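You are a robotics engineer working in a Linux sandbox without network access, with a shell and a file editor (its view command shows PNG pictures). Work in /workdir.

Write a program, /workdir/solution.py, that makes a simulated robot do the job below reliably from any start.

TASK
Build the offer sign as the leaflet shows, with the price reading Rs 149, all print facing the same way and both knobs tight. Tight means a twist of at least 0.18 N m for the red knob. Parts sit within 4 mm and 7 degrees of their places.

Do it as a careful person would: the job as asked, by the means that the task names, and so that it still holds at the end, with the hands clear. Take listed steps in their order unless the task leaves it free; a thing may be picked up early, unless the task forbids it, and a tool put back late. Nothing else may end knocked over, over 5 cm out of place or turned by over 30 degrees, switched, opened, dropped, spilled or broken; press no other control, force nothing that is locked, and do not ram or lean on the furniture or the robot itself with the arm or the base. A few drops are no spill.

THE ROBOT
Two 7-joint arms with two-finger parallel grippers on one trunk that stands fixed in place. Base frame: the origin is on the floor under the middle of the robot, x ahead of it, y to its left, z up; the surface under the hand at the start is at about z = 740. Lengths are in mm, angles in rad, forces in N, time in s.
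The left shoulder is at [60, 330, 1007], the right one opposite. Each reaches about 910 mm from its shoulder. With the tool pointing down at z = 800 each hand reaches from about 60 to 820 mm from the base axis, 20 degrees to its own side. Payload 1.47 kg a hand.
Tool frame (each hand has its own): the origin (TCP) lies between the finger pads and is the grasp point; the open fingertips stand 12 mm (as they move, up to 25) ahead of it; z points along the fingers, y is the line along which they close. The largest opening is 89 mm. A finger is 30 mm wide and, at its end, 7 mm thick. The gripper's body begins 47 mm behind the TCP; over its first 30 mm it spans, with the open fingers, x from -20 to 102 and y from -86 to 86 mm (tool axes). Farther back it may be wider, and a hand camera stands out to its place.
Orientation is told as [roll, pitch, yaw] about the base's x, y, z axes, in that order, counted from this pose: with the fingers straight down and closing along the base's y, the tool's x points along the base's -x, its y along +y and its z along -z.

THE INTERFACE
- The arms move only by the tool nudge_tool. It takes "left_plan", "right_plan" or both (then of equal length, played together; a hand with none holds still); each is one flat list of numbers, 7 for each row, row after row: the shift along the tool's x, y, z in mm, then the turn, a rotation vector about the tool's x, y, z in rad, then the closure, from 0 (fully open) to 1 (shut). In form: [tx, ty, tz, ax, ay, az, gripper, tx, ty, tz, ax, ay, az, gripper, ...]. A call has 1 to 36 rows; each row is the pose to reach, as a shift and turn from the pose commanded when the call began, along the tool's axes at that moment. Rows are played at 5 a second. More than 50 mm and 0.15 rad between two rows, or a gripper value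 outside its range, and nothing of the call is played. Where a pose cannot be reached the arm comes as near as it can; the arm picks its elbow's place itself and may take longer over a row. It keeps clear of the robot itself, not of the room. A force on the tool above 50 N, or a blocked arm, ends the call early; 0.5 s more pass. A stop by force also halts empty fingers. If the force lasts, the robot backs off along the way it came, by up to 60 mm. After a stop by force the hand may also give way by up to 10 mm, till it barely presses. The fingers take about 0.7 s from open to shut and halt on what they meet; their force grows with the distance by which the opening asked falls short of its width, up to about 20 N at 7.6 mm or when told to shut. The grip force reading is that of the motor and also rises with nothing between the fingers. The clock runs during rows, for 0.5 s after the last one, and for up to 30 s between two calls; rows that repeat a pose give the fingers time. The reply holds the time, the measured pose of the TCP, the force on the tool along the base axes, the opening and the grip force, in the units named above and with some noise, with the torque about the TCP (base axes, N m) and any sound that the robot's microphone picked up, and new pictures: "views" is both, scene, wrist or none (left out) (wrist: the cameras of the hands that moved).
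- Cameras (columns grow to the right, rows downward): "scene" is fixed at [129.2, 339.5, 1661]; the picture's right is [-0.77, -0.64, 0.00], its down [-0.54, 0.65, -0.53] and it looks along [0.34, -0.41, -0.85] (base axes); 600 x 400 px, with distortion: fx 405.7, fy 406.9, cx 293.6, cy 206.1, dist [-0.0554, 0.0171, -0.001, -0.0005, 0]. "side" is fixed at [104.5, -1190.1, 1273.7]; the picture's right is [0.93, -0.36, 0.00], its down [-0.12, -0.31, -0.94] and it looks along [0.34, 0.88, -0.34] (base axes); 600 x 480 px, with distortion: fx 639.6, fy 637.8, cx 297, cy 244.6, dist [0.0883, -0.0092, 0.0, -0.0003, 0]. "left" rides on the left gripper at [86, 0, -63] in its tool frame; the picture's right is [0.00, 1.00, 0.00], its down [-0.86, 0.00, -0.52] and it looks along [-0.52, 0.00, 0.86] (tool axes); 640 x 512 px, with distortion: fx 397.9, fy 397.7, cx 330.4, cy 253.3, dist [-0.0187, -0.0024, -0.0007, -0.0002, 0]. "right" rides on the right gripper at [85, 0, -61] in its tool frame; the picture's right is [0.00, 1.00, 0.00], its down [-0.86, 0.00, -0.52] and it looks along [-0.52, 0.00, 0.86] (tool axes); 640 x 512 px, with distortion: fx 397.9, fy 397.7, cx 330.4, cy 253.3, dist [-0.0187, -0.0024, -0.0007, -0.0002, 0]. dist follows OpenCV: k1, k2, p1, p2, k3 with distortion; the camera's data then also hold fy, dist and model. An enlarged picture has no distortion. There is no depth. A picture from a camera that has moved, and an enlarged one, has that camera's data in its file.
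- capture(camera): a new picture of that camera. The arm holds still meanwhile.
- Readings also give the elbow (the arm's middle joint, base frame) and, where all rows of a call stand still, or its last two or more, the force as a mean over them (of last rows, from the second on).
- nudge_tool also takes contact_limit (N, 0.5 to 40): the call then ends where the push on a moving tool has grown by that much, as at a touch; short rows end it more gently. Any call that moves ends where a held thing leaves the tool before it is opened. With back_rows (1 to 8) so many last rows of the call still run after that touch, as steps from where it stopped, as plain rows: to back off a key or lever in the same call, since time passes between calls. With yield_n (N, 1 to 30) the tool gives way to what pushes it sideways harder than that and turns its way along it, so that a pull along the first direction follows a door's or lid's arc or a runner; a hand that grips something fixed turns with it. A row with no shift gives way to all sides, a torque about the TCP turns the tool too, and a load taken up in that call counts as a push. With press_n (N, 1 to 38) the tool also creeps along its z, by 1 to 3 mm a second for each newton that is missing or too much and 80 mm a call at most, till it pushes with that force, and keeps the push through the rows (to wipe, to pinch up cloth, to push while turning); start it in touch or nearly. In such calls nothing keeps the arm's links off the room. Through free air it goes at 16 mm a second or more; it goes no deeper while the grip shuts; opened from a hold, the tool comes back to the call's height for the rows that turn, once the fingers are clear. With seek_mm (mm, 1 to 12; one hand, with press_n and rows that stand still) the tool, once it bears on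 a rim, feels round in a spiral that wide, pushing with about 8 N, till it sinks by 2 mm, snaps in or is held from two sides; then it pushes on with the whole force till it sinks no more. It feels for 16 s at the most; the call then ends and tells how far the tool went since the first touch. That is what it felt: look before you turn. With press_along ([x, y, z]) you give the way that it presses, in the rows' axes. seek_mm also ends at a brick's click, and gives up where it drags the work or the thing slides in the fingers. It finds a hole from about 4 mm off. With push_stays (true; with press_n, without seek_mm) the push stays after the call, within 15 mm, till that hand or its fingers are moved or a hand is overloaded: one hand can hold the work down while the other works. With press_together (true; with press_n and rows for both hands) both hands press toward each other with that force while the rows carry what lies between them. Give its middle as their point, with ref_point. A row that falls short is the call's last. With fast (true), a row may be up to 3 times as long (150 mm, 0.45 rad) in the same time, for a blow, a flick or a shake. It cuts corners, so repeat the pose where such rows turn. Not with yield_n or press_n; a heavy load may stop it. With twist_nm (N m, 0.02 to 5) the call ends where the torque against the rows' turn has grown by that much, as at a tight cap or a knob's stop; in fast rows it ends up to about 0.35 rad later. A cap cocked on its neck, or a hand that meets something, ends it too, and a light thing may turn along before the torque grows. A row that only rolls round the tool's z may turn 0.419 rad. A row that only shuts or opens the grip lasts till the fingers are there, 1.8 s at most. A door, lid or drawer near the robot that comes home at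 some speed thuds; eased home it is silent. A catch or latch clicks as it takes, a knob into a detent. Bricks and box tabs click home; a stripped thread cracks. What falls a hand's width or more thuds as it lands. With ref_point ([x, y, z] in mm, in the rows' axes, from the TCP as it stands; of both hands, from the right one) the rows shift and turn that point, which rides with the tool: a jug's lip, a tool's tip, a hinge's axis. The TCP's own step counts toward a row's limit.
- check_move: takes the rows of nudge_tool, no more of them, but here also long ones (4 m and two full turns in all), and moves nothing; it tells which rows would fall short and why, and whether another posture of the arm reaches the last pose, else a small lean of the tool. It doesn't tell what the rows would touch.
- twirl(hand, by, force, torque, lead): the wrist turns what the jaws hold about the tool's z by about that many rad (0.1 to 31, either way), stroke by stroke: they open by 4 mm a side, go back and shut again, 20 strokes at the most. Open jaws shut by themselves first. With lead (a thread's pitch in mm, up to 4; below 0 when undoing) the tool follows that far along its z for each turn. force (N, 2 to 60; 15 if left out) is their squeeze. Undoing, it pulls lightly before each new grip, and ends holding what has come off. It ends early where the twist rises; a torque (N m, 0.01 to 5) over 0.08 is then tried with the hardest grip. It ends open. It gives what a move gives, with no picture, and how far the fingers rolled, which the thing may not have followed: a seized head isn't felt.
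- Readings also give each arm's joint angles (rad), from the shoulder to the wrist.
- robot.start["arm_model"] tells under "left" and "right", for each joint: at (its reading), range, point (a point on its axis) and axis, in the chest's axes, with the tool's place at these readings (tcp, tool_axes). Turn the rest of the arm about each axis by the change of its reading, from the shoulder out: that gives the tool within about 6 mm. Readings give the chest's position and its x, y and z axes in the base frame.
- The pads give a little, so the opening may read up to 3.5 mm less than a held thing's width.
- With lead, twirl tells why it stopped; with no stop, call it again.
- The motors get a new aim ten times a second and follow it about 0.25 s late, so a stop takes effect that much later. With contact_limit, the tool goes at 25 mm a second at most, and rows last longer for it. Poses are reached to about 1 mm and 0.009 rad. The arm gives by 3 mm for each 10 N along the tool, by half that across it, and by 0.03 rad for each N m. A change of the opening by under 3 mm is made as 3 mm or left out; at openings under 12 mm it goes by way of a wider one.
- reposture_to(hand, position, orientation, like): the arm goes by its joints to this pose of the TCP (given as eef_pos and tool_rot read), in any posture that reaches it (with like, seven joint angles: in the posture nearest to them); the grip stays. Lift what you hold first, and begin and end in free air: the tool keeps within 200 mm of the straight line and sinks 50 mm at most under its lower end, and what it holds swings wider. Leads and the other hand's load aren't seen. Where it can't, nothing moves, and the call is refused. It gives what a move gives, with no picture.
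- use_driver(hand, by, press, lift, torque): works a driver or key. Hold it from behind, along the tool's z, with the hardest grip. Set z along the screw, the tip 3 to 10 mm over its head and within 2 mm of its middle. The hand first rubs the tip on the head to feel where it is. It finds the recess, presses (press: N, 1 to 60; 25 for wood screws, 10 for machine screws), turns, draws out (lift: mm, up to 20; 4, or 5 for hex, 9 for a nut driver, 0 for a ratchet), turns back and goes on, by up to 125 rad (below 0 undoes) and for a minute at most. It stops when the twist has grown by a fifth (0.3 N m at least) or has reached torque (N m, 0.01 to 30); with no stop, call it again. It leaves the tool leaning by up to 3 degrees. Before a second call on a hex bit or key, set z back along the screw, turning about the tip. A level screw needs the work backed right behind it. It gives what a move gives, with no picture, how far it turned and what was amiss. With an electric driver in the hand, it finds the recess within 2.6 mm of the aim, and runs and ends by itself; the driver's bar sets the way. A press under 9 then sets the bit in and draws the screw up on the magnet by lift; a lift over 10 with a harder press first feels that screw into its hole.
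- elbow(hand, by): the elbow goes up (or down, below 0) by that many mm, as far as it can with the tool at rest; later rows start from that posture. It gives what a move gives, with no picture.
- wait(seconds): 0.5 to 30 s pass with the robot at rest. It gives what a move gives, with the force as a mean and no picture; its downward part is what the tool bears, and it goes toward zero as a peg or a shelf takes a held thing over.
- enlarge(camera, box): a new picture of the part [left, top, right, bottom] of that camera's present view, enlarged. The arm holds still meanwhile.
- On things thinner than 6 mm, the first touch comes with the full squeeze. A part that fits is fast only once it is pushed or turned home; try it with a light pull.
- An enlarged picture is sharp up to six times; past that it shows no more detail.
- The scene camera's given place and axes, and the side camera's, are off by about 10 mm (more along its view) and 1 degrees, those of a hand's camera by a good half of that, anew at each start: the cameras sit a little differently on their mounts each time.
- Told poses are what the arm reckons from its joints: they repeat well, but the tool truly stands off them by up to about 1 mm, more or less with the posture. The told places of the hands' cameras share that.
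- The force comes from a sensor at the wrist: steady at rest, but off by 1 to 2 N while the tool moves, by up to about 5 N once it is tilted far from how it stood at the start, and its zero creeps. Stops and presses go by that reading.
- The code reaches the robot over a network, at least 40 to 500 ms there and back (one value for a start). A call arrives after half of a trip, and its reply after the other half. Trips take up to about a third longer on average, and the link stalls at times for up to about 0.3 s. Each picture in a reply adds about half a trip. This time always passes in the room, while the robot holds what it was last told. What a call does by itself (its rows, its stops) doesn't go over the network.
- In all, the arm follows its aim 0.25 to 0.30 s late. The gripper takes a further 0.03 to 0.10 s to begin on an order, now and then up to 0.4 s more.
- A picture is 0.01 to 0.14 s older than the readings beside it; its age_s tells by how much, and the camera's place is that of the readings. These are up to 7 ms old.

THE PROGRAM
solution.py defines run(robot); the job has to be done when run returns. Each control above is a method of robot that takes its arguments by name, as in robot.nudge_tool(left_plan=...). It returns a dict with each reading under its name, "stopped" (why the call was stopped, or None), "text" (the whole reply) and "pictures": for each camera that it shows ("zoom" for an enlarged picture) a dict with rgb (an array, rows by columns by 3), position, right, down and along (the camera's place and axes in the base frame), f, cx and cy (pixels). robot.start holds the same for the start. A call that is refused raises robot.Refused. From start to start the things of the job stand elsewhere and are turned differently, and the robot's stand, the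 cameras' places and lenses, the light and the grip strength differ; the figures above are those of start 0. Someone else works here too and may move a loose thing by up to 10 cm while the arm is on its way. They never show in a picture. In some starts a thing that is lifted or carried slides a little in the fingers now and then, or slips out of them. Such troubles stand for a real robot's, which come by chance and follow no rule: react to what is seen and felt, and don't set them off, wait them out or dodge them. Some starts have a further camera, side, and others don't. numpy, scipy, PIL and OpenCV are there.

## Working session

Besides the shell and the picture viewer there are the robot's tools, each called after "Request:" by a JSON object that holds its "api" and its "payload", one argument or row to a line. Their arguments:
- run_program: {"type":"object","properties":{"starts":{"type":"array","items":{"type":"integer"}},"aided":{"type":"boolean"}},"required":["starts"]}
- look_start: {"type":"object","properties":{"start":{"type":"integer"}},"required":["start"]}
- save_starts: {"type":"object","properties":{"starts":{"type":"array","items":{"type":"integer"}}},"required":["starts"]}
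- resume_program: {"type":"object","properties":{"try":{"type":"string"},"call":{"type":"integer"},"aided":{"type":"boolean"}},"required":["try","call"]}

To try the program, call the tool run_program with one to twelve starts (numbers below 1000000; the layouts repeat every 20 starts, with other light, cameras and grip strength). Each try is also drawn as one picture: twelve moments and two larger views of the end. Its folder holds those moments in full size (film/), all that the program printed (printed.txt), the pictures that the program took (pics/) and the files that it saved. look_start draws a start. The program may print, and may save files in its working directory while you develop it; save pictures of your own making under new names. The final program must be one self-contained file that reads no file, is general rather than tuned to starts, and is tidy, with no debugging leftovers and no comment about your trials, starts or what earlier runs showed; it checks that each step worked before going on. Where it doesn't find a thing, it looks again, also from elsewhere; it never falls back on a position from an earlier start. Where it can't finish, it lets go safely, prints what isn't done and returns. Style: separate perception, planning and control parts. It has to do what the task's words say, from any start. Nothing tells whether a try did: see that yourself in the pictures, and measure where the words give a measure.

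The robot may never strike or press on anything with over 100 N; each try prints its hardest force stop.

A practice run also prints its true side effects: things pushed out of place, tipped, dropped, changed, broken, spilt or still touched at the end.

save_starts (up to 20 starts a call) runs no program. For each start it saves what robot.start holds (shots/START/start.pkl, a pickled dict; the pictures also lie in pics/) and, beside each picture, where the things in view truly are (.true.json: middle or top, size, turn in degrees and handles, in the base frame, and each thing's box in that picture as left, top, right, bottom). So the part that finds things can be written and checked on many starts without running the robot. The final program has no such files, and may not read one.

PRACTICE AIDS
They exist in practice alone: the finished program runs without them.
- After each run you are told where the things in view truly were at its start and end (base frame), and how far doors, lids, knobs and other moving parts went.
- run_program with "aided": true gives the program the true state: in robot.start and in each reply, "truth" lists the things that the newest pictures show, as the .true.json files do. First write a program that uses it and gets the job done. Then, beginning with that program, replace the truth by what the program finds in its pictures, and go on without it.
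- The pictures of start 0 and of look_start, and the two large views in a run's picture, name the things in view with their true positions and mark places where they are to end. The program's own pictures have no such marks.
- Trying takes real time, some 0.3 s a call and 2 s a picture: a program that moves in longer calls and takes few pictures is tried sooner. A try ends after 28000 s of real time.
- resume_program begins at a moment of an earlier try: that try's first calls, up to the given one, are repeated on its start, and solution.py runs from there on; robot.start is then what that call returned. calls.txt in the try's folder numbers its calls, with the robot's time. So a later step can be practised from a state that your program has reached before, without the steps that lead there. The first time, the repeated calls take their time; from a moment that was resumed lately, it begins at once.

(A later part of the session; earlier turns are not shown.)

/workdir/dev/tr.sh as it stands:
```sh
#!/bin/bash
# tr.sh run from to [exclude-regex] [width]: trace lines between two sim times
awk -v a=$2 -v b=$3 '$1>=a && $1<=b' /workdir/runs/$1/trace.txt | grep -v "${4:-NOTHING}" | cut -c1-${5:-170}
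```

View /tmp/m.png

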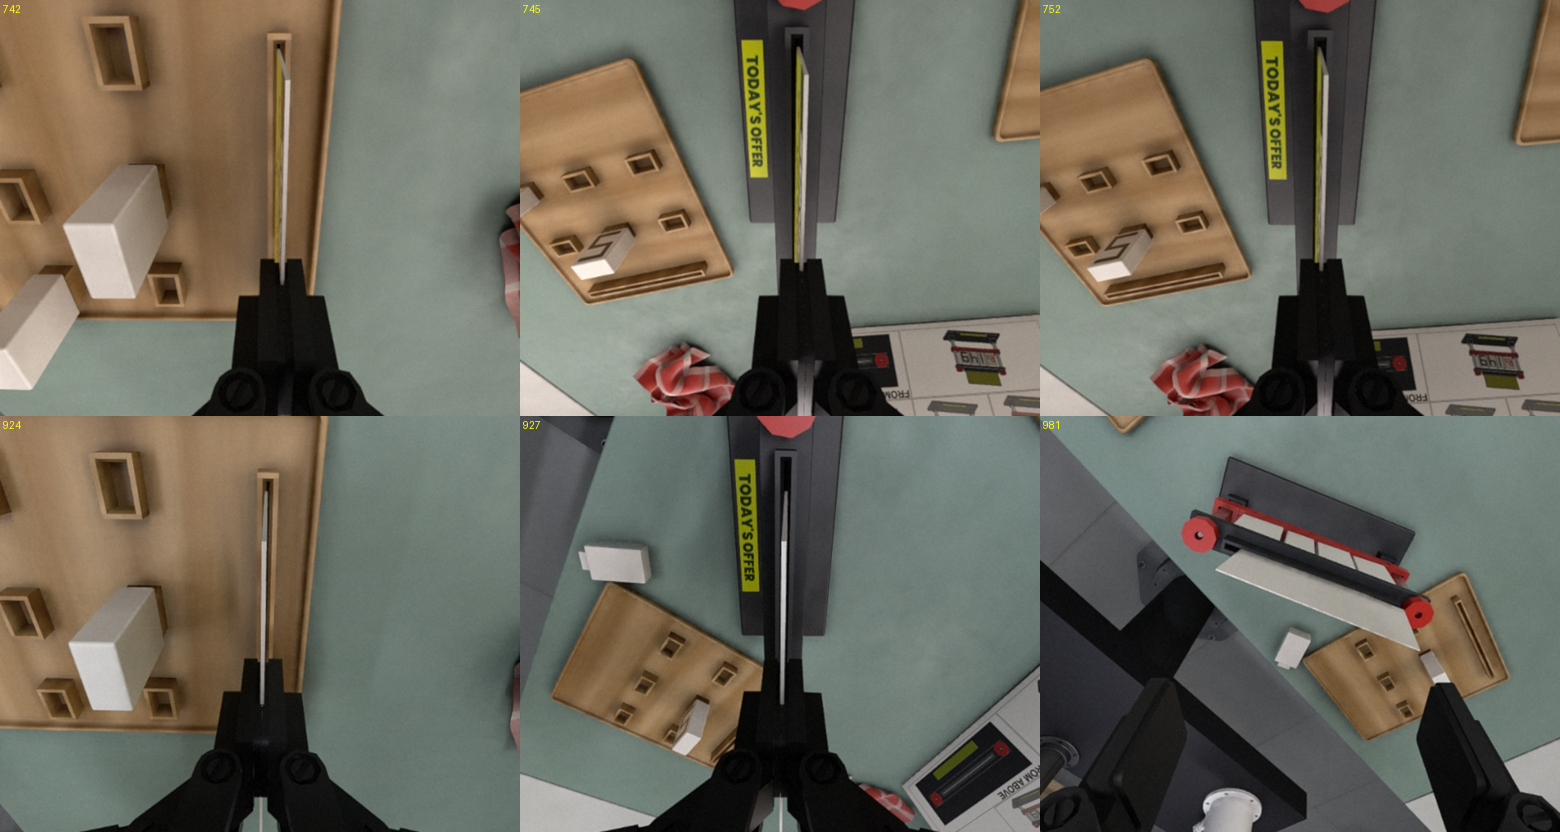

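```bash
cd /workdir; dev/tr.sh 044_start162 205 900 "set_fingers\|wrench\|follow foot\|follow price\| park\|unwind\|recover\|held n" 150 | grep -v "= study" | head -110
```

```text
  212 #111 p23  insert foot@[544.7, 46.4, 757.0] y-56 l0 [100.0, 0.0, 12.0]
  216 #112 p23   >> nudge_tool {} stopped in row 11 (left hand): the held thing left the tool; the commanded pose is now the measured one
  216 #112 p23   !! Setback the left arm stopped: stopped in row 11 (left hand): the held thing left the tool; the commanded pose is now the measured 
  218 #114 p23 install post foot [100.0,0,12]
  218 #114 p23  trace_slip [599.56, -37.21, 752.0]
  220 #115 p23  confirm post@[599.6, -37.2, 829.5] y-56 l0
  226 #121 p25   follow post s0.00 c0.00 [0.13 0.15] [104 165] d [ 0.2  0.1 -0.3] [ 1.4  0.6 -0. ]
  226 #121 p25   lose post@[599.5, -36.9, 829.5] y-56 l0
  226 #121 p25    search [599.53, -36.87, 829.5]
  246 #130 p27      gone? block@[506.2, -137.3, 780.8] y87 l0 True s0.24 c0.92 [86. 64.]
  246 #130 p27      gone? block@[501.9, -211.6, 781.5] y86 l0 True s0.24 c1.00 [82. 62.]
  246 #130 p27     = take_stock price rail@[462.4, 290.5, 759.3] y85 l2 s0.88 | top rail@[689.9, 245.2, 764.3] y91 l5 s0.89 | poster@[650.6, -217.0, 7
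  246 #130 p27   !! Setback the post isn't seated
  252 #133 p27 install post foot [100.0,0,12]
  252 #133 p27  take_anyhow post@[543.7, -41.6, 761.4] y-141 l94
  260 #136 p27   pick post@[543.7, -41.6, 761.4] y-141 l94 G([18, 0, 76] a[-1.0, 0.0, 0.1] w12)
  271 #143 p29    follow post s0.71 c0.85 [0.86 0.86] [222 191] d [-0.5 -0.   0.3] [ 0.2 -0.1 -0.3]
  283 #152 p30  set_down [599.53, -36.87, 752.0]
  314 #168 p33   follow post s0.82 c0.98 [0.87 0.85] [225 230] d [-3.1  0.5 -0.4] [1.  1.9 0.4]
  314 #168 p33 install post foot [100.0,0,12]
  324 #171 p33  pick post@[445.9, 18.7, 748.5] y98 l93 G([25, 0, 113] a[-0.7, 0.0, -0.7] w12)
  329 #174 p34   follow post s0.83 c0.97 [0.89 0.85 0.87] [149 154 181] d [-0.1  0.   0.1] [-0.1  0.1 -0. ]
  341 #183 p35  insert foot@[544.7, 46.8, 757.0] y-56 l0 [100.0, 0.0, 12.0]
  364 #198 p37  confirm post@[599.4, -37.9, 829.5] y-56 l0
  372 #204 p39   follow post s0.84 c1.00 [0.88 0.83] [300 169] d [0.9 0.2 0.2] [-0.1 -0.  -0.1]
  372 #204 p39 install price rail foot [0,0,66.6]
  372 #204 p39  read price rail@[462.4, 290.5, 759.3] y85 l2
  377 #207 p40  pick price rail@[462.3, 290.7, 759.2] y-94 l2 G([45, 0, 28] a[0.0, 0.0, -1.0] w26)
  397 #219 p42  insert foot@[544.3, 46.9, 757.0] y-56 l0 [0.0, 0.0, 66.6]
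  416 #232 p44  confirm price rail@[545.2, 46.4, 814.6] y-56 l0
  423 #238 p46 install Rs price rail [-59.7,0,6]
  423 #238 p46  read block@[498.1, -284.7, 780.5] y86 l2
  432 #242 p47  read block@[503.0, -239.3, 782.2] y-128 l93
  452 #252 p50  read block@[502.4, -181.2, 776.0] y-93 l34
  467 #262 p53  take_anyhow block@[502.9, -186.8, 779.9] y-93 l33
  470 #263 p53   pick block@[502.9, -186.8, 779.9] y-93 l33 G([0, 0, 46] a[0.0, -0.0, -1.0] w30)
  485 #271 p55    follow block s0.53 c1.00 [0.64 0.48] [106 116] d [ 0.3 -1.5 -1.2] [-2.6 -0.8  0.5]
  485 #271 p55    follow block s0.40 c1.00 [0.44] [116] d [1.5 0.3 0.1] [-0.1  0.   0.2]
  488 #273 p55    >> nudge_tool {'contact_limit': 6} stopped in row 1 (left hand): the force on the tool changed by as much as was asked; the commande
  488 #273 p55    !! Setback the fingers met something at the block
  492 #276 p55 install Rs price rail [-59.7,0,6]
  492 #276 p55  take_anyhow block@[501.4, -187.6, 779.0] y-92 l34
  492 #276 p55   pick block@[501.4, -187.6, 779.0] y-92 l34 G([0, -6, 47] a[0.0, 0.4, -0.9] w30)
  496 #279 p56    follow block s0.44 c1.00 [0.67 0.48 0.19] [106 116 106] d [ 0.1 -0.7 -0.5] [-0.8 -0.1 -0.1]
  496 #279 p56    follow block s0.43 c1.00 [0.47] [106] d [-1.7 -8.5 -0. ] [-0.1  0.3 -2.7]
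  496 #279 p56    lose block@[501.4, -187.6, 779.0] y-92 l34
  496 #279 p56     search [501.4, -187.63, 779.01]
  519 #289 p58       gone? 4@[595.9, -313.4, 779.5] y177 l0 True s0.19 c1.00 [86. 68.]
  519 #289 p58       gone? 5@[577.0, -212.7, 782.3] y-92 l0 True s0.35 c1.00 [89. 69.]
  519 #289 p58       gone? knob@[448.0, -165.4, 754.2] y-3 l0 True s0.34 c1.00 [53. 40.]
  519 #289 p58       gone? knob@[443.0, -245.6, 754.1] y-3 l2 True s0.18 c1.00 [52. 40.]
  519 #289 p58      = take_stock top rail@[689.9, 245.2, 764.3] y91 l5 s0.89 | poster@[650.6, -217.0, 778.3] y-93 l4 s0.91 | 1@[581.1, -140.9, 782.1] 
  519 #289 p58    !! Setback the block has moved
  528 #292 p58 install Rs price rail [-59.7,0,6]
  528 #292 p58  read block@[502.1, -242.3, 779.6] y86 l8
  537 #296 p59  pick Rs@[501.5, -238.6, 784.3] y-92 l35 G([0, 0, 66] a[0.0, 0.0, -1.0] w20)
  544 #299 p60   follow Rs s0.92 c1.00 [0.93 0.93 0.95 1.  ] [72 51 58 87] d [ 0.2  0.3 -0.2] [ 0.1 -0.1 -0.5]
  556 #308 p61  insert price rail@[545.2, 47.1, 814.6] y-56 l0 [-59.7, 0.0, 6.0]
  575 #322 p63  confirm Rs@[512.2, 98.3, 845.7] y-56 l0
  582 #328 p65   follow Rs s0.89 c1.00 [0.97 0.89] [101  91] d [-0.2  0.2  1. ] [-0.5 -0.2  1.9]
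  582 #328 p65 install 1 price rail [-18.6,0,6]
  582 #328 p65  pick 1@[581.1, -140.9, 782.1] y-93 l0 G([0, 0, 66] a[0.0, 0.0, -1.0] w20)
  590 #332 p66   follow 1 s0.71 c1.00 [0.83 0.87 0.72 0.55] [ 81  84  88 104] d [-0.  -0.2  0.3] [0.2 0.2 0.3]
  590 #332 p66   follow 1 s0.75 c1.00 [0.83] [104] d [-0.8 -7.9 -0.2] [ 0.2 -0.   0.6]
  598 #338 p68   follow 1 s0.81 c1.00 [0.93 0.8 ] [ 87 104] d [-0.6 -0.6 -0.7] [-0.7  0.4 -0.1]
  610 #347 p69  insert price rail@[544.4, 47.9, 814.7] y-56 l0 [-18.6, 0.0, 6.0]
  629 #361 p71  confirm 1@[534.7, 63.2, 845.7] y-57 l0
  635 #367 p73   follow 1 s0.92 c1.00 [0.97 0.97] [104  80] d [0.6 0.6 0.5] [0.  0.1 1.4]
  635 #367 p73 install 4 price rail [19.4,0,6]
  635 #367 p73  read block@[595.9, -321.8, 779.5] y-4 l0
  641 #370 p74  pick 4@[595.2, -321.5, 780.1] y177 l0 G([0, 0, 66] a[0.0, 0.0, -1.0] w20)
  647 #373 p75   follow 4 s0.83 c1.00 [0.79 0.78 0.82 0.99] [ 86  88  68 112] d [-0.5  0.  -0.8] [-0.  -0.2  0. ]
  658 #382 p76  insert price rail@[544.2, 47.4, 814.7] y-57 l0 [19.4, 0.0, 6.0]
  679 #397 p78  confirm 4@[556.0, 31.4, 845.7] y-57 l0
  686 #403 p80   follow 4 s0.85 c1.00 [0.99 0.85] [55 75] d [-0.   0.2  0.7] [-0.4 -0.3  2. ]
  686 #403 p80 install 9 price rail [61.9,0,6]
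  686 #403 p80  pick 9@[503.9, -173.2, 780.5] y-91 l56 G([-3, 0, 66] a[0.3, 0.0, -1.0] w20)
  691 #406 p81   follow 9 s0.70 c1.00 [0.86 0.85 0.8  0.44] [ 95  97  66 114] d [-0.1  0.   0. ] [-0.  -0.1 -0. ]
  691 #406 p81   follow 9 s0.41 c1.00 [0.45] [114] d [ 0.4 -0.8  0. ] [-0.  -0.   0.1]
  691 #406 p81   lose 9@[503.9, -173.2, 780.5] y-91 l56
  691 #406 p81    search [503.88, -173.17, 780.49]
  705 #413 p83      gone? 7@[498.0, -284.7, 781.7] y-94 l1 True s0.00 c0.00 [30. 64.]
  705 #413 p83     = take_stock top rail@[689.9, 245.2, 764.3] y91 l5 s0.89 | poster@[650.6, -217.0, 778.3] y-93 l4 s0.91 | 5@[576.4, -221.1, 781.8] y
  705 #413 p83   !! Setback the 9 has moved
  713 #416 p83 install 9 price rail [61.9,0,6]
  713 #416 p83  read block@[414.0, -78.0, 749.7] y118 l89
  713 #416 p83  read block@[503.5, -180.4, 773.6] y93 l78
  722 #420 p84  take_anyhow 9@[503.2, -180.5, 773.4] y-92 l78
  728 #422 p84   pick 9@[503.2, -180.5, 773.4] y-92 l78 G([-13, 0, 31] a[1.0, 0.0, 0.2] w20)
  738 #428 p86    follow 9 s0.93 c1.00 [0.96 0.98] [143 115] d [ 0.8 -0.1  0.1] [-0.4  0.5 -0.5]
  750 #437 p87  set_down [578.58, -4.34, 812.71]
  782 #454 p90   follow 9 s0.81 c1.00 [0.77 0.91] [136 147] d [ 4.9 -1.  -2.7] [-0.1 10.9 -0.2]
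  782 #454 p90 install 9 price rail [61.9,0,6]
  782 #454 p90  take_anyhow 9@[622.2, 123.8, 758.8] y29 l89
  782 #454 p90   pick 9@[622.2, 123.8, 758.8] y29 l89 G([-12, 0, 45] a[0.7, 0.0, -0.7] w20)
  788 #458 p91    follow 9 s0.43 c0.75 [0.79 0.9  0.  ] [92 99 84] d [ 0.1 -0.  -0. ] [0.1 0.1 0. ]
  788 #458 p91    follow 9 s0.00 c0.00 [0.01] [88] d [0.3 0.8 0. ] [-0.   0.   0.1]
  788 #458 p91    lose 9@[622.2, 123.8, 758.8] y29 l89
  788 #458 p91     search [622.17, 123.77, 758.76]
  804 #466 p93      = take_stock top rail@[689.9, 245.2, 764.3] y91 l5 s0.89 | poster@[650.6, -217.0, 778.3] y-93 l4 s0.91 | 5@[576.4, -221.1, 781.8] 
  804 #466 p93    !! Setback the 9 has moved
  810 #469 p93 install 9 price rail [61.9,0,6]
  810 #469 p93  read block@[691.1, 81.1, 759.2] y72 l89
  814 #472 p94  take_anyhow 9@[690.8, 80.8, 759.4] y-155 l90
  814 #472 p94   pick 9@[690.8, 80.8, 759.4] y-155 l90 G([-12, 0, 45] a[0.7, -0.0, -0.7] w20)
  822 #476 p95    follow 9 s0.84 c1.00 [0.85 0.89 0.71 0.98] [139  70  68  94] d [ 0.2 -0.1 -0.1] [-0.1 -0.  -0.1]
  834 #485 p96  set_down [578.58, -4.34, 812.71]
  864 #501 p99   follow 9 s0.82 c1.00 [0.97 0.74] [131 126] d [ 0.3  0.1 -0.7] [ 0.  -0.2 -0.2]
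  864 #501 p99 install 9 price rail [61.9,0,6]
  864 #501 p99  pick 9@[690.9, 55.0, 772.9] y-55 l0 G([0, 0, 66] a[0.0, 0.0, -1.0] w20)
```

View /workdir/runs/044_start162/film.png

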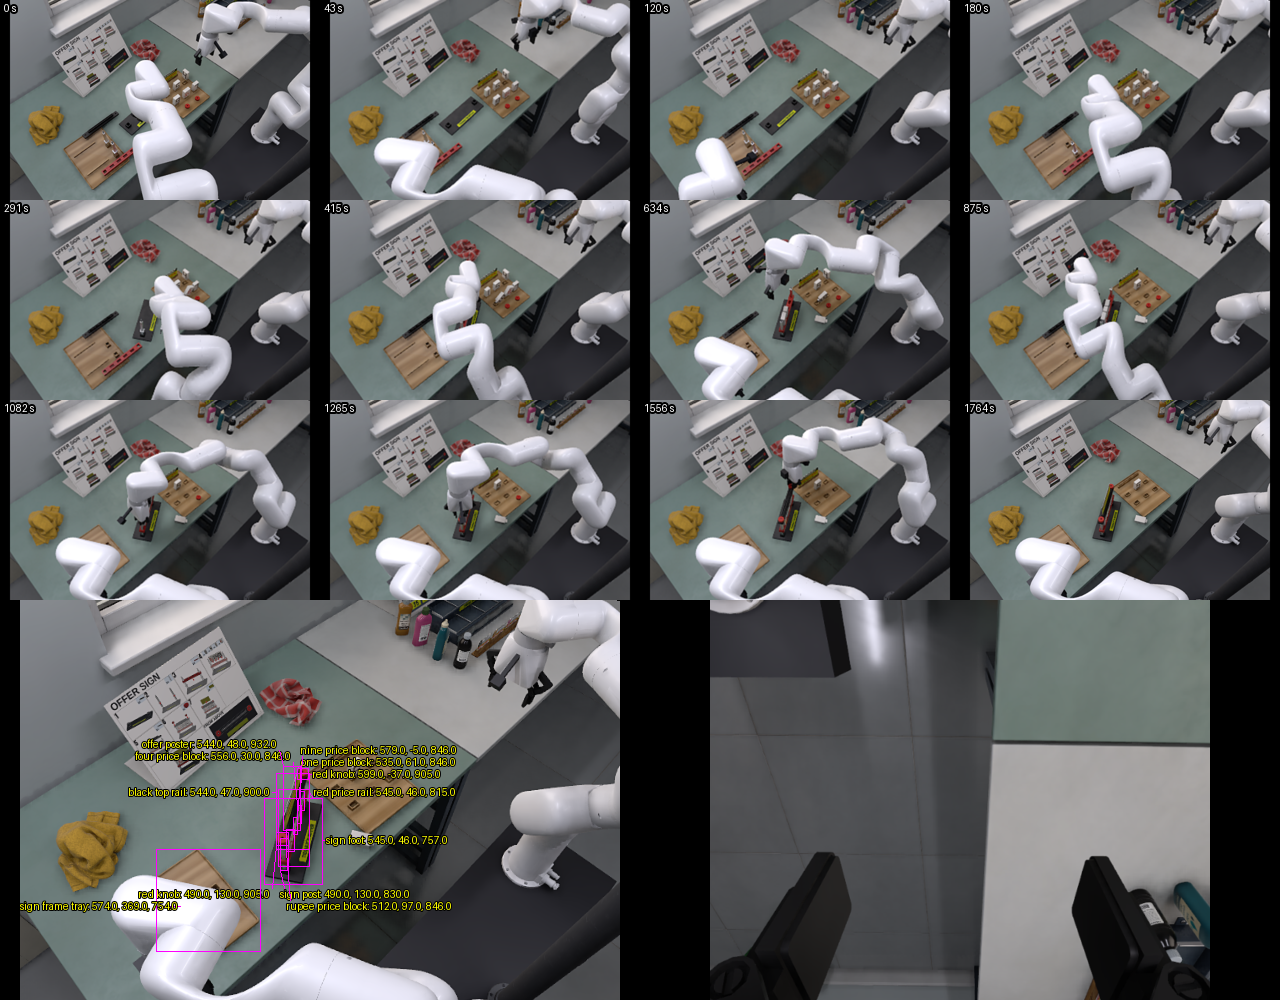

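```bash
cd /workdir && ls && wc -l src/*.py && ls runs | tail -15
```

```text
build.py
dev
pics
runs
shots
solution.py
src
start0
   209 src/a_geom.py
   174 src/b_parts.py
   394 src/c_vision.py
   410 src/d_find.py
   426 src/e_plan.py
   153 src/f_control.py
   598 src/g_job.py
  2364 total
043_start153
043_start154
043_start155
044_start160
044_start162
044_start163
044_start165
044_start166
044_start169
044_start171
044_start172
044_start176
044_start177
044_start178
044_start179
```

```bash
cd /workdir && cat src/g_job.py
```

```text
from f_control import *

# =============================================================================
# Control: the job
# =============================================================================

# The leaflet's steps: the part, what it is fitted to, and where.
STEPS = [
    *(("post", "foot", (x, 0, PLATE_TOP)) for x in (-SPAN, SPAN)),
    ("price rail", "foot", (0, 0, COLLAR_TOP)),
    *((text, "price rail", (x, 0, 6)) for text, x in POCKETS.items()),
    ("top rail", "foot", (0, 0, SHOULDER)),
    *(("knob", "top rail", (x, 0, STUD_TOP - SHOULDER - 4.8)) for x in (-SPAN, SPAN)),
    ("poster", "top rail", (0, 0, RAIL_TOP - SHOULDER)),
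]
# Where to try a part on its hole, in units of the hole's capture.
PECKS = [np.zeros(3)] + [radius * turn(EZ, angle) @ EY for radius, angles in (
    (1, (0, 180, 60, 240, 120, 300)), (1.9, (90, 270, 30, 210, 150, 330, 0, 180))) for angle in angles]


class Unfinished(Exception):
    """The job can't go on."""


# Besides plain setbacks, pictures that show nothing of use can upset the sums.
TROUBLES = Setback, ValueError, cv2.error


class Job:
    """Builds the sign, with one arm at work and the other out of the way."""

    def __init__(self, robot):
        readings = dict(robot.start)
        self.arms = {hand: Arm(robot, hand, readings) for hand in ("left", "right")}
        self.arm = self.arms["left"]
        self.scene = Scene()
        self.spurned, self.pulled, self.searched = [], [], []

    # ----- arms

    def park(self, arm):
        arm.travel(pose((330, 480 * arm.side, 1080), tool_axes(90 * arm.side)), self.scene.obstacles())
        if arm.contortion > 0.6:
            arm.unwind()

    def use(self, arm):
        """Makes an arm the working one. An arm whose joints are winding toward their ends starts afresh."""
        if arm is not self.arm or arm.contortion > 1.5:
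            self.park(self.arm)
        self.arm = arm

    def nearer_arm(self, place):
        return self.arms["left" if place[1] > 0 else "right"]

    def back_off(self, by=STANDOFF):
        self.arm.shift_to(self.arm.reach.drawn_in(standoff(self.arm.aim, by)), 25)

    # ----- looking

    def look_at(self, target, yaw, elevation, distance_to, leeway=75):
        """A list of the one view that comes nearest to the wish; empty if there is no place to look from."""
        arm, obstacles = self.arm, self.scene.obstacles()
        T = viewpoint(arm.reach, np.array(target, float), yaw, elevation, distance_to, obstacles, arm.cargo, leeway)
        if T is None:
            return []
        arm.travel(T, obstacles, OPEN)
        return [arm.look()]

    def look_round(self, target, distance_to, elevation=62):
        """Views of a place from both sides."""
        bearing = heading(target - self.arm.reach.shoulder)
        twists = (60, 300) if self.arm.twist < 180 else (300, 60)
        return [view for twist in twists for view in self.look_at(target, bearing + twist, elevation, distance_to, 30)]

    def sweep(self, ahead):
        """Views of the whole table from both hands."""
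        views = []
        for arm in sorted(self.arms.values(), key=lambda arm: arm is not self.arm):
            self.use(arm)
            own = []
            for aside, yaw, distance_to in ((140, 15, 500), (320, 50, 440), (300, 305, 440)):
                own += self.look_at((ahead, aside * arm.side, TABLE), yaw * arm.side, 62, distance_to)
            if arm.camera.table_colour is None:
                arm.camera.table_colour = table_colour(own)
            views += own
        return views

    def survey(self):
        """Finds the foot, calibrates both cameras on it, and finds the parts."""
        scene, views = self.scene, []
        for arm in self.arms.values():
            arm.raise_elbow()
        self.park(self.arms["right"])
        for ahead in (590, 470, 700, 590):
            views = views[-12:] + self.sweep(ahead)
            sightings = agreeing([sighting for view in views[-6:] for sighting in foot_sightings(view)])
            if not sightings:
                continue
            scene.foot = Body("foot", level(max(sightings, key=lambda sighting: sighting[1].support)[1].pose))
            scene.table = Table(views, scene.foot)
            for arm in sorted(self.arms.values(), key=lambda arm: arm is not self.arm):
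                self.use(arm)
                close = [view for yaw, elevation in ((275, 70), (20, 55), (75, 75))
                         for view in self.look_at(scene.foot.middle, yaw * arm.side, elevation, 320)]
                own = [sighting for sighting in sightings if sighting[0].camera is arm.camera]
                own += [found for view in close for found in foot_sightings(view)]
                taken = [view for view in views + close if view.camera is arm.camera]
                foot = calibrate(arm.camera, agreeing(own), taken)
                if foot is None:
                    break
                scene.foot.pose, views = foot, views + close
            else:
                scene.table = Table(views, scene.foot)
                scene.take_stock(views)
                return
        raise Unfinished("the foot isn't to be found")

    def find_sign(self):
        """Measures the foot anew, wherever it has got to."""
        scene = self.scene
        for distance_to in (330, 440, 520):
            views = self.look_round(scene.foot.middle, distance_to)
            if views and scene.follow_sign(views, 6):
                return
            sightings = agreeing([sighting for view in views for sighting in foot_sightings(view)])
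            if sightings:
                scene.move_sign(level(sightings[-1][1].pose))
        raise Unfinished("the foot isn't to be found")

    def search(self, place):
        """Takes stock round a place, from other viewpoints if it has been searched before."""
        target = np.array([*place[:2], TABLE + 20])
        again = sum(np.linalg.norm(target - other) < 30 for other in self.searched)
        self.searched.append(target)
        self.use(self.nearer_arm(place))
        views = self.look_round(target, *((400, 62), (380, 74), (360, 52))[again % 3])
        if len(views) > 1:
            self.scene.take_stock(views)

    def read(self, part):
        """Looks at a block or the price rail until its front is known."""
        scene, views = self.scene, list(part.views)
        self.use(self.nearer_arm(part.middle))
        bearing = heading(part.middle - self.arm.reach.shoulder)
        if part.pose[:3, 1] @ (turn(EZ, bearing) @ EX - 2 * EZ) < 0:
            part.pose = part.pose @ HALF_TURN
        prints = scene.study(part, views)
        for aside in (0, 20, -20):
            inward = part.pose[:3, 1]
            if part.read or inward[2] > 0.6:
                break
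            yaw = heading(inward) + aside if inward[2] > -0.6 else bearing + 60 * self.arm.side + 3 * aside
            fresh = self.look_at(part.middle, yaw, 45 if inward[2] > -0.6 else 65, 280, 45)
            views += fresh
            prints = scene.study(part, views)
            if prints == [None, None] and not part.read:
                part.pose = part.pose @ HALF_TURN
            for other in scene.loose:
                if fresh and other.kind == "block" and not other.read and other is not part:
                    scene.study(other, other.views + fresh)
        if not part.read and prints != [None, ""] and part.pose[2, 2] > -0.5:
            scene.loose.remove(part)
        part.read = True

    def find(self, kind):
        """Loose parts of a kind, or else blocks that may be it; looks further afield until there is one."""
        scene = self.scene
        places = [scene.foot.middle + (0, aside, 0) for aside in (-280, 280, 0)]
        places += [(x, y) for x in (450, 700) for y in (-130, -400, 130, 400)]
        for place in [None, *places]:
            if place is not None:
                self.search(place)
            for part in sorted(scene.loose, key=lambda part: part.middle[0]):
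                if family(part.kind) == family(kind) and not part.read and all(
                        other.kind != kind or not other.read for other in scene.loose):
                    self.read(part)
            for wanted in (kind, family(kind)):
                parts = [part for part in scene.loose if part.kind == wanted and part.read]
                if parts:
                    return parts
        raise Unfinished(f"the {kind} isn't to be found")

    def lose(self, part):
        """Looks for a part that isn't where it was thought to be."""
        if part in self.scene.loose:
            self.scene.loose.remove(part)
        self.search(part.middle)

    # ----- drawing things near

    def draw_foot_near(self):
        """Slides the foot over the table until both hands reach both of its sockets."""
        scene, reaches = self.scene, {hand: arm.reach for hand, arm in self.arms.items()}
        for _ in range(4):
            if workable(scene.foot.pose, reaches.values(), scene.table.clutter, 682):
                return
            plan = plan_drag(scene.foot.pose, reaches, scene.room(scene.foot), scene.obstacles(scene.foot),
                             scene.table.clutter)
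            if plan is None:
                return
            hand, grasp, poses = plan
            self.use(self.arms[hand])
            arm = self.arm
            arm.travel(standoff(poses[0] @ grasp.tool), scene.obstacles(), grasp.opening)
            if scene.follow_sign([arm.look()]) and gap(scene.foot.pose, poses[0])[0] < 8:
                tools = [scene.foot.pose @ inverse(poses[0]) @ T @ grasp.tool for T in poses]
                arm.shift_to(standoff(tools[0]))
                if not arm.line(tools[0], contact_limit=6):
                    arm.set_fingers(0)
                    if abs(arm.opening - grasp.width) < 4:
                        arm.play(tools[1:], contact_limit=22)
                        scene.move_sign(level(arm.tool @ inverse(grasp.tool)))
                    arm.set_fingers(grasp.opening)
                self.back_off()
            self.find_sign()

    def draw_tray_near(self, part):
        """Pulls the tray of a part that lies too far off a little nearer, once at most; tells whether it tried."""
        scene, arm = self.scene, self.nearer_arm(part.middle)
        tray, far = scene.table.tray_under(part), np.linalg.norm((part.middle - arm.reach.shoulder)[:2]) > 690
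        plan = far and tray and tray not in self.pulled and plan_pull(arm.reach, tray, scene.obstacles(tray))
        if not plan:
            return False
        tool, shift = plan
        self.use(arm)
        arm.travel(standoff(tool), scene.obstacles(), 36)
        if not arm.line(tool, contact_limit=5):
            arm.set_fingers(0)
            if not arm.empty:
                self.pulled.append(tray)
                arm.line(shifted(tool, shift), 10, contact_limit=10)
                scene.move_tray(tray, difference(arm.tool, tool)[:3] * (1, 1, 0))
            arm.set_fingers(36)
        self.back_off()
        return True

    # ----- picking and setting down

    def line_up(self, part, grasp):
        """Brings the open fingers over a part, looks at it from there, and returns the pose in which to grasp it."""
        arm, scene = self.arm, self.scene
        views = [view for view in part.views if view.camera is arm.camera][-3:]
        for _ in range(3):
            expected = grasp_pose(part, grasp)
            if len(views) < 2:
                views = views + self.look_at(part.middle, attitude(expected)[1] + 70, 55, 260, 135)
            arm.travel(standoff(expected), scene.obstacles(), grasp.opening)
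            if not scene.follow_part(part, views + [arm.look()]):
                self.lose(part)
                raise Setback(f"the {part.kind} has moved")
            views, tool = part.views[:-1], grasp_pose(part, grasp)
            if np.all(np.less(gap(tool, expected), (5, 5))):
                break
        arm.play([*between(arm.aim, standoff(tool)), standoff(tool)])
        return tool

    def pick(self, part, grasp):
        """Grasps and lifts a part. A grasp that fails stays on the list of those not to be tried again."""
        arm, scene = self.arm, self.scene
        self.spurned.append(grasp_pose(part, grasp))
        tool = self.spurned[-1] = self.line_up(part, grasp)
        if arm.line(tool, contact_limit=6) and gap(arm.tool, tool)[0] > 4:
            raise Setback(f"the fingers met something at the {part.kind}")
        rest = arm.wrench()
        arm.set_fingers(0)
        if arm.empty or not 0.6 * grasp.width - 3 < arm.opening < 1.2 * grasp.width + 3:
            arm.set_fingers(grasp.opening)
            self.back_off()
            self.lose(part)
            raise Setback(f"the fingers didn't close on the {part.kind}")
        scene.loose.remove(part)
        grip = inverse(arm.tool) @ tool @ inverse(grasp.held)
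        arm.hold(part, shifted(grip, (inverse(grasp.held)[1, 3] - grip[1, 3]) * EY), grasp.opening)
        low, obstacles = arm.aim, scene.obstacles()
        arm.shift_to(raised(low, 18), 4)
        if (rest - arm.wrench())[2] > (0.95 if part.kind == "poster" else 1.7):
            arm.line(low, 4, contact_limit=8)
            arm.let_go()
            scene.loose.append(part)
            raise Setback(f"the {part.kind} doesn't come free")
        self.spurned.pop()
        lifts = [height for height in range(34, 140, 15)
                 if clearance(raised(low, height), arm.opening, obstacles, arm.cargo) > 6]
        arm.shift_to(raised(low, min(lifts, default=34)), 15)
        self.check_grip(arm.look())

    def check_grip(self, view):
        """Updates how the held part sits in the fingers. The poster shows edge-on only."""
        arm = self.arm
        if arm.empty:
            raise Setback(f"the {arm.load.kind} has slipped out")
        if arm.load.kind != "poster":
            follow_held(arm.load, view, self.scene.bodies(), arm.pads)
            arm.grip = inverse(arm.tool) @ arm.load.pose

    def set_down(self, goal):
        """Stands the held part on the bare table, as upright as it can, and if possible ready to go to its goal."""
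        arm, scene, part = self.arm, self.scene, self.arm.load
        grasp, obstacles = arm.grasp, scene.obstacles()
        T = plan_set_down(arm.reach, part, grasp, goal, scene.room(), obstacles)
        if T is None:
            raise Unfinished(f"there is no room for the {part.kind}")
        arm.travel(raised(T, 45) @ grasp.held, obstacles)
        self.check_grip(arm.look())
        arm.shift_to(raised(T, 12 if arm.firm else 45) @ inverse(arm.grip))
        arm.line(T @ inverse(arm.grip), 4, contact_limit=4)
        arm.let_go(arm.opening + SLACK)
        arm.shift_to(standoff(arm.aim, 20), 5)
        self.back_off(40)
        scene.loose.append(part)
        part.read = part.kind != "block"
        views = self.look_round(part.middle, 280)
        if not (views and scene.follow_part(part, views) and part.support > 0.62
                and rests(part, scene.bodies(part), scene.table)):
            self.lose(part)

    def take_anyhow(self, part):
        """Picks up a part that can't be fitted from where it lies."""
        obstacles, options = self.scene.obstacles(part), []
        for arm in self.arms.values():
            for cost, grasp in pick_options(arm.reach, part, self.untried(part, passing_grasps(part)), obstacles):
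                rotation, drop = righted(part, grasp)
                options.append((cost - 12 * rotation[2, 2] + 0.5 * drop, arm, grasp))
        if not options:
            self.spurned.clear()
            self.lose(part)
            raise Setback(f"the {part.kind} can't be grasped")
        _, arm, grasp = min(options, key=lambda option: option[0])
        self.use(arm)
        self.pick(part, grasp)

    def untried(self, part, grasps):
        return [grasp for grasp in grasps if grasp and not any(
            np.all(np.less(gap(grasp_pose(part, grasp), T), (8, 10))) for T in self.spurned)]

    # ----- fitting

    def sight(self, host):
        """Measures the sign and the held part from where the hand is, and tells whether the sign shows."""
        view, scene = self.arm.look(), self.scene
        self.check_grip(view)
        if not scene.follow_sign([view]):
            return False
        if host is not scene.foot:
            result = follow(host, [view], scene.bodies(), host.centred, (1.0, 1.0, 0.2), (0.2, 0.1, 0.5), 2.5)
            if result.support > 0.45:
                host.pose = result.pose
        return True

    def missed_ends(self, push, host):
        """Which ends of the held part stand on something. For a rail, the point at which the push acts tells."""
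        point = self.arm.tool[:3, 3] + 1000 * np.cross(EZ, push[3:]) / max(push[2], 1)
        along = (point - self.arm.load.middle) @ host.pose[:3, 0]
        return (along < 45, along > -45) if "rail" in self.arm.load.kind else (True, True)

    def insert(self, host, seat):
        """Tries the held part on its hole, seats it and lets go; tells whether it went in.

        Each end of the part that misses is tried at the next of the pecks.
        """
        arm, way = self.arm, HANDLING[self.arm.load.kind]
        tries = [0, 0]

        def tool_at(height):
            first, second = (way.capture * PECKS[count] for count in tries)
            nudge = pose((first + second) / 2, turn(EZ, np.degrees((second[1] - first[1]) / (2 * SPAN))))
            return raised(host.pose @ nudge @ seat, height) @ inverse(arm.grip)

        self.use(arm)
        arm.travel(tool_at(way.clear), self.scene.obstacles())
        if not self.sight(host):
            self.find_sign()
            arm.travel(tool_at(way.clear), self.scene.obstacles())
            self.sight(host)
        if way.clear > way.entry + 20:
            arm.shift_to(tool_at(way.clear))
            if arm.line(tool_at(way.entry + 10), contact_limit=5):
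                return False
            self.sight(host)
        while arm.firm and max(tries) < len(PECKS):
            arm.shift_to(tool_at(way.entry + 6))
            rest = arm.wrench()
            blocked = arm.line(tool_at(way.entry - 4.2), 4, contact_limit=22)
            push, slide = arm.wrench() - rest, arm.tool[2, 3] - tool_at(way.entry)[2, 3]
            if slide > 2.5:
                arm.grip = inverse(arm.tool) @ raised(arm.load.pose, -slide)
            elif not blocked and push[2] < 1.8 and np.linalg.norm(push[3:]) < 0.2:
                if way.entry > 5:
                    arm.line(tool_at(0.3), 10, contact_limit=8)
                if arm.tool[2, 3] < tool_at(way.home)[2, 3]:
                    if way.skew:
                        arm.line(arm.aim @ arm.grip @ pose(rotation=turn(EZ, way.skew)) @ inverse(arm.grip))
                    arm.let_go()
                    return True
                push = np.r_[EZ, 0, 0, 0]
            missed = self.missed_ends(push, host)
            arm.line(raised(arm.aim, tool_at(way.entry + 10)[2, 3] - arm.aim[2, 3]), 10)
            tries = np.add(tries, missed)
            self.sight(host)
        return False

    def confirm(self, part):
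        """Checks from two sides that a part sits where it should; if not, it no longer counts as fitted."""
        arm, scene, way = self.arm, self.scene, HANDLING[part.kind]
        self.back_off(max(STANDOFF, way.clear if part.kind == "price rail" else 0))
        views, yaw = [arm.look()], attitude(arm.aim)[1] + (70 if arm.twist < 180 else -70)
        self.use(arm)
        views += self.look_at(part.middle, yaw, 52, 260, 135)
        scene.follow_sign(views)
        result = follow(part, views, scene.bodies(), part.centred, 1.5, (1.5, 1, 1) if "rail" in part.kind else 2)
        seen = Body(part.kind, result.pose, part.shape)
        if result.support > 0.4 and np.linalg.norm(seen.middle - part.middle) < 4 and lean(seen.pose) < 6:
            if "rail" in part.kind:
                part.pose = level(seen.pose, part.pose[2, 3])
            return True
        scene.fitted.remove(part)
        if result.support > 0.55:
            part.pose, part.views = result.pose, views
            scene.loose.append(part)
        else:
            self.lose(part)
        raise Setback(f"the {part.kind} isn't seated")

    def tighten(self, knob, rail):
        """Runs a knob down in quick strokes, and draws it tight in small steps."""
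        obstacles = self.scene.obstacles(knob, rail)
        plans = [(*plan_strokes(arm.reach, knob, rail, obstacles), arm) for arm in self.arms.values()]
        _, tool_at, arm = min(plans, key=lambda plan: plan[0] + 2 * (plan[2] is not self.arm))
        self.use(arm)

        def arc(end):
            start = wrap(heading(arm.aim[:3, 1]) - heading(tool_at(0)[:3, 1]))
            return [tool_at(angle) for angle in np.linspace(start, end, int(abs(end - start) / 8.2) + 2)[1:]]

        def torque():
            push = arm.wrench() - rest
            return push[5] + np.cross(arm.tool[:3, 3] - knob.middle, push[:3])[2] / 1000

        def take_hold():
            rows = [arm.aim, *arc(STROKE), tool_at(STROKE), tool_at(STROKE)]
            arm.play(rows, [1 - 34 / OPEN] * (len(rows) - 1) + [1.0])
            if not 22 < arm.opening < 31:
                raise Setback("the knob isn't between the fingers")

        def draw_tight():
            peak = 0
            for angle in np.arange(STROKE - 3, -STROKE - 1, -3):
                arm.play([tool_at(angle)])
                now = torque()
                peak = max(peak, now)
                if now > 0.27 or peak > 0.2 and now < peak - 0.03:
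                    break
            return peak

        arm.travel(raised(tool_at(0), 30), self.scene.obstacles(), 38)
        if arm.line(tool_at(0), contact_limit=6):
            raise Setback("the fingers met something at the knob")
        rest, snug, peaks = arm.wrench(), False, [0]
        for _ in range(45):
            take_hold()
            if snug:
                peaks.append(draw_tight())
                snug = peaks[-1] > 0.09
            else:
                snug = arm.play(arc(-STROKE), twist_nm=0.12) or torque() > 0.09
            if peaks[-1] > 0.27 or sum(peak > 0.2 for peak in peaks) > 1 or sum(peak > 0.15 for peak in peaks) > 3:
                break
        arm.set_fingers(36)
        self.back_off()
        if max(peaks) < 0.19:
            raise Setback("the knob doesn't tighten")
        knob.pose = pose((*knob.pose[:2, 3], TABLE + RAIL_TOP), knob.pose[:3, :3])

    def recover(self):
        """Gets the working hand clear after a setback."""
        arm = self.arm
        arm.call("wait", seconds=1)
        if not arm.load:
            arm.set_fingers(max(arm.opening, min(arm.opening + 12, 50)))
        with suppress(Setback):
            self.back_off(35)

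    def trace_slip(self, goal):
        """Opens the fingers from which a part has slipped. Right over its seat, it may have dropped in."""
        part = self.arm.load
        self.arm.let_go()
        if np.linalg.norm((part.pose - goal)[:2, 3]) < 8:
            part.pose = goal
            self.scene.fitted.append(part)
        else:
            self.lose(part)

    def fetch(self, kind, goal):
        """Picks up a part of a kind, if possible so that it can be seated at the goal."""
        parts, plans = self.find(kind), []
        for part, arm in itertools.product(parts, self.arms.values()):
            if part.kind == kind:
                cost, grasp = plan_fitting(arm.reach, part, self.untried(part, fitting_grasps(part)), goal,
                                           self.scene.obstacles(part))
                plans.append((cost + 0.5 * (arm is not self.nearer_arm(part.middle)), arm, part, grasp))
        _, arm, part, grasp = min(plans, key=lambda plan: plan[0], default=[None] * 4)
        if grasp:
            self.use(arm)
            self.pick(part, grasp)
        elif not self.draw_tray_near(parts[0]):
            self.take_anyhow(parts[0])

    def install(self, kind, host_kind, place):
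        """One attempt at one of the leaflet's steps, from wherever the last attempt ended."""
        scene, seat = self.scene, pose(place)
        host = next(body for body in [scene.foot, *scene.fitted] if body.kind == host_kind)
        if self.arm.load and self.arm.empty:
            self.trace_slip(host.pose @ seat)
        for part in scene.fitted:
            if part.kind == kind and gap(part.pose, host.pose @ seat)[0] < 20:
                return self.confirm(part)
        if not self.arm.load:
            self.fetch(kind, host.pose @ seat)
        part = self.arm.load
        if not part:
            return False
        cost, yaw = plan_seating(self.arm.reach, part, self.arm.grasp, host.pose @ seat, scene.obstacles())
        if part.kind == kind and cost < np.inf and self.arm.firm:
            if self.insert(host, seat @ pose(rotation=turn(EZ, yaw))):
                part.pose = host.pose @ seat
                scene.fitted.append(part)
                return self.confirm(part)
            self.back_off(HANDLING[kind].clear)
        if kind != "poster":
            self.set_down(host.pose @ seat)
        return False

    def tighten_last(self):
        self.tighten(self.scene.fitted[-1], next(body for body in self.scene.fitted if body.kind == "top rail"))

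    def inspect(self):
        """Looks the finished sign over from both sides."""
        views = self.look_round(self.scene.foot.middle + 90 * EZ, 340, 42)
        if not (views and self.scene.follow_sign(views)):
            self.find_sign()
            return False
        missing = [part.kind for part in self.scene.fitted if self.scene.is_lacking(part, views)]
        if missing:
            raise Unfinished(f"the sign lacks the {' and the '.join(missing)}")
        return True

    def withdraw(self):
        """Puts down whatever is held, and takes the hand away."""
        arm = self.arm
        if arm.empty:
            arm.load = None
        with suppress(*TROUBLES, Unfinished):
            if arm.load:
                self.recover()
                self.set_down(self.scene.foot.pose)
        with suppress(*TROUBLES):
            if arm.load:
                arm.line(raised(arm.aim, TABLE - arm.load.bottom), contact_limit=4)
                arm.let_go()
                self.back_off()
        with suppress(*TROUBLES, Unfinished):
            self.persist(self.park, self.arm)

    def persist(self, action, *arguments):
        """Repeats an action until it says that it is done."""
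        reason, setback = "nothing came of it", False
        for _ in range(14):
            try:
                if setback:
                    self.recover()
                setback = False
                if action(*arguments) is not False:
                    return
            except TROUBLES as trouble:
                reason, setback = str(trouble), True
        raise Unfinished(reason)

    def build(self):
        """Does the job, and returns a report."""
        tasks = [("find the parts", self.survey), ("draw the foot near", self.draw_foot_near)]
        for step in STEPS:
            tasks.append((f"fit the {step[0]}", self.install, *step))
            if step[0] == "knob":
                tasks.append(("tighten the knob", self.tighten_last))
        tasks.append(("check the sign", self.inspect))
        report = "The sign is built."
        for number, (_, *action) in enumerate(tasks):
            try:
                self.persist(*action)
            except Unfinished as reason:
                report = f"Stopped, as {reason}. Not done: {', '.join(task[0] for task in tasks[number:])}."
                break
        self.withdraw()
        return report


def run(robot):
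    print(Job(robot).build())
```

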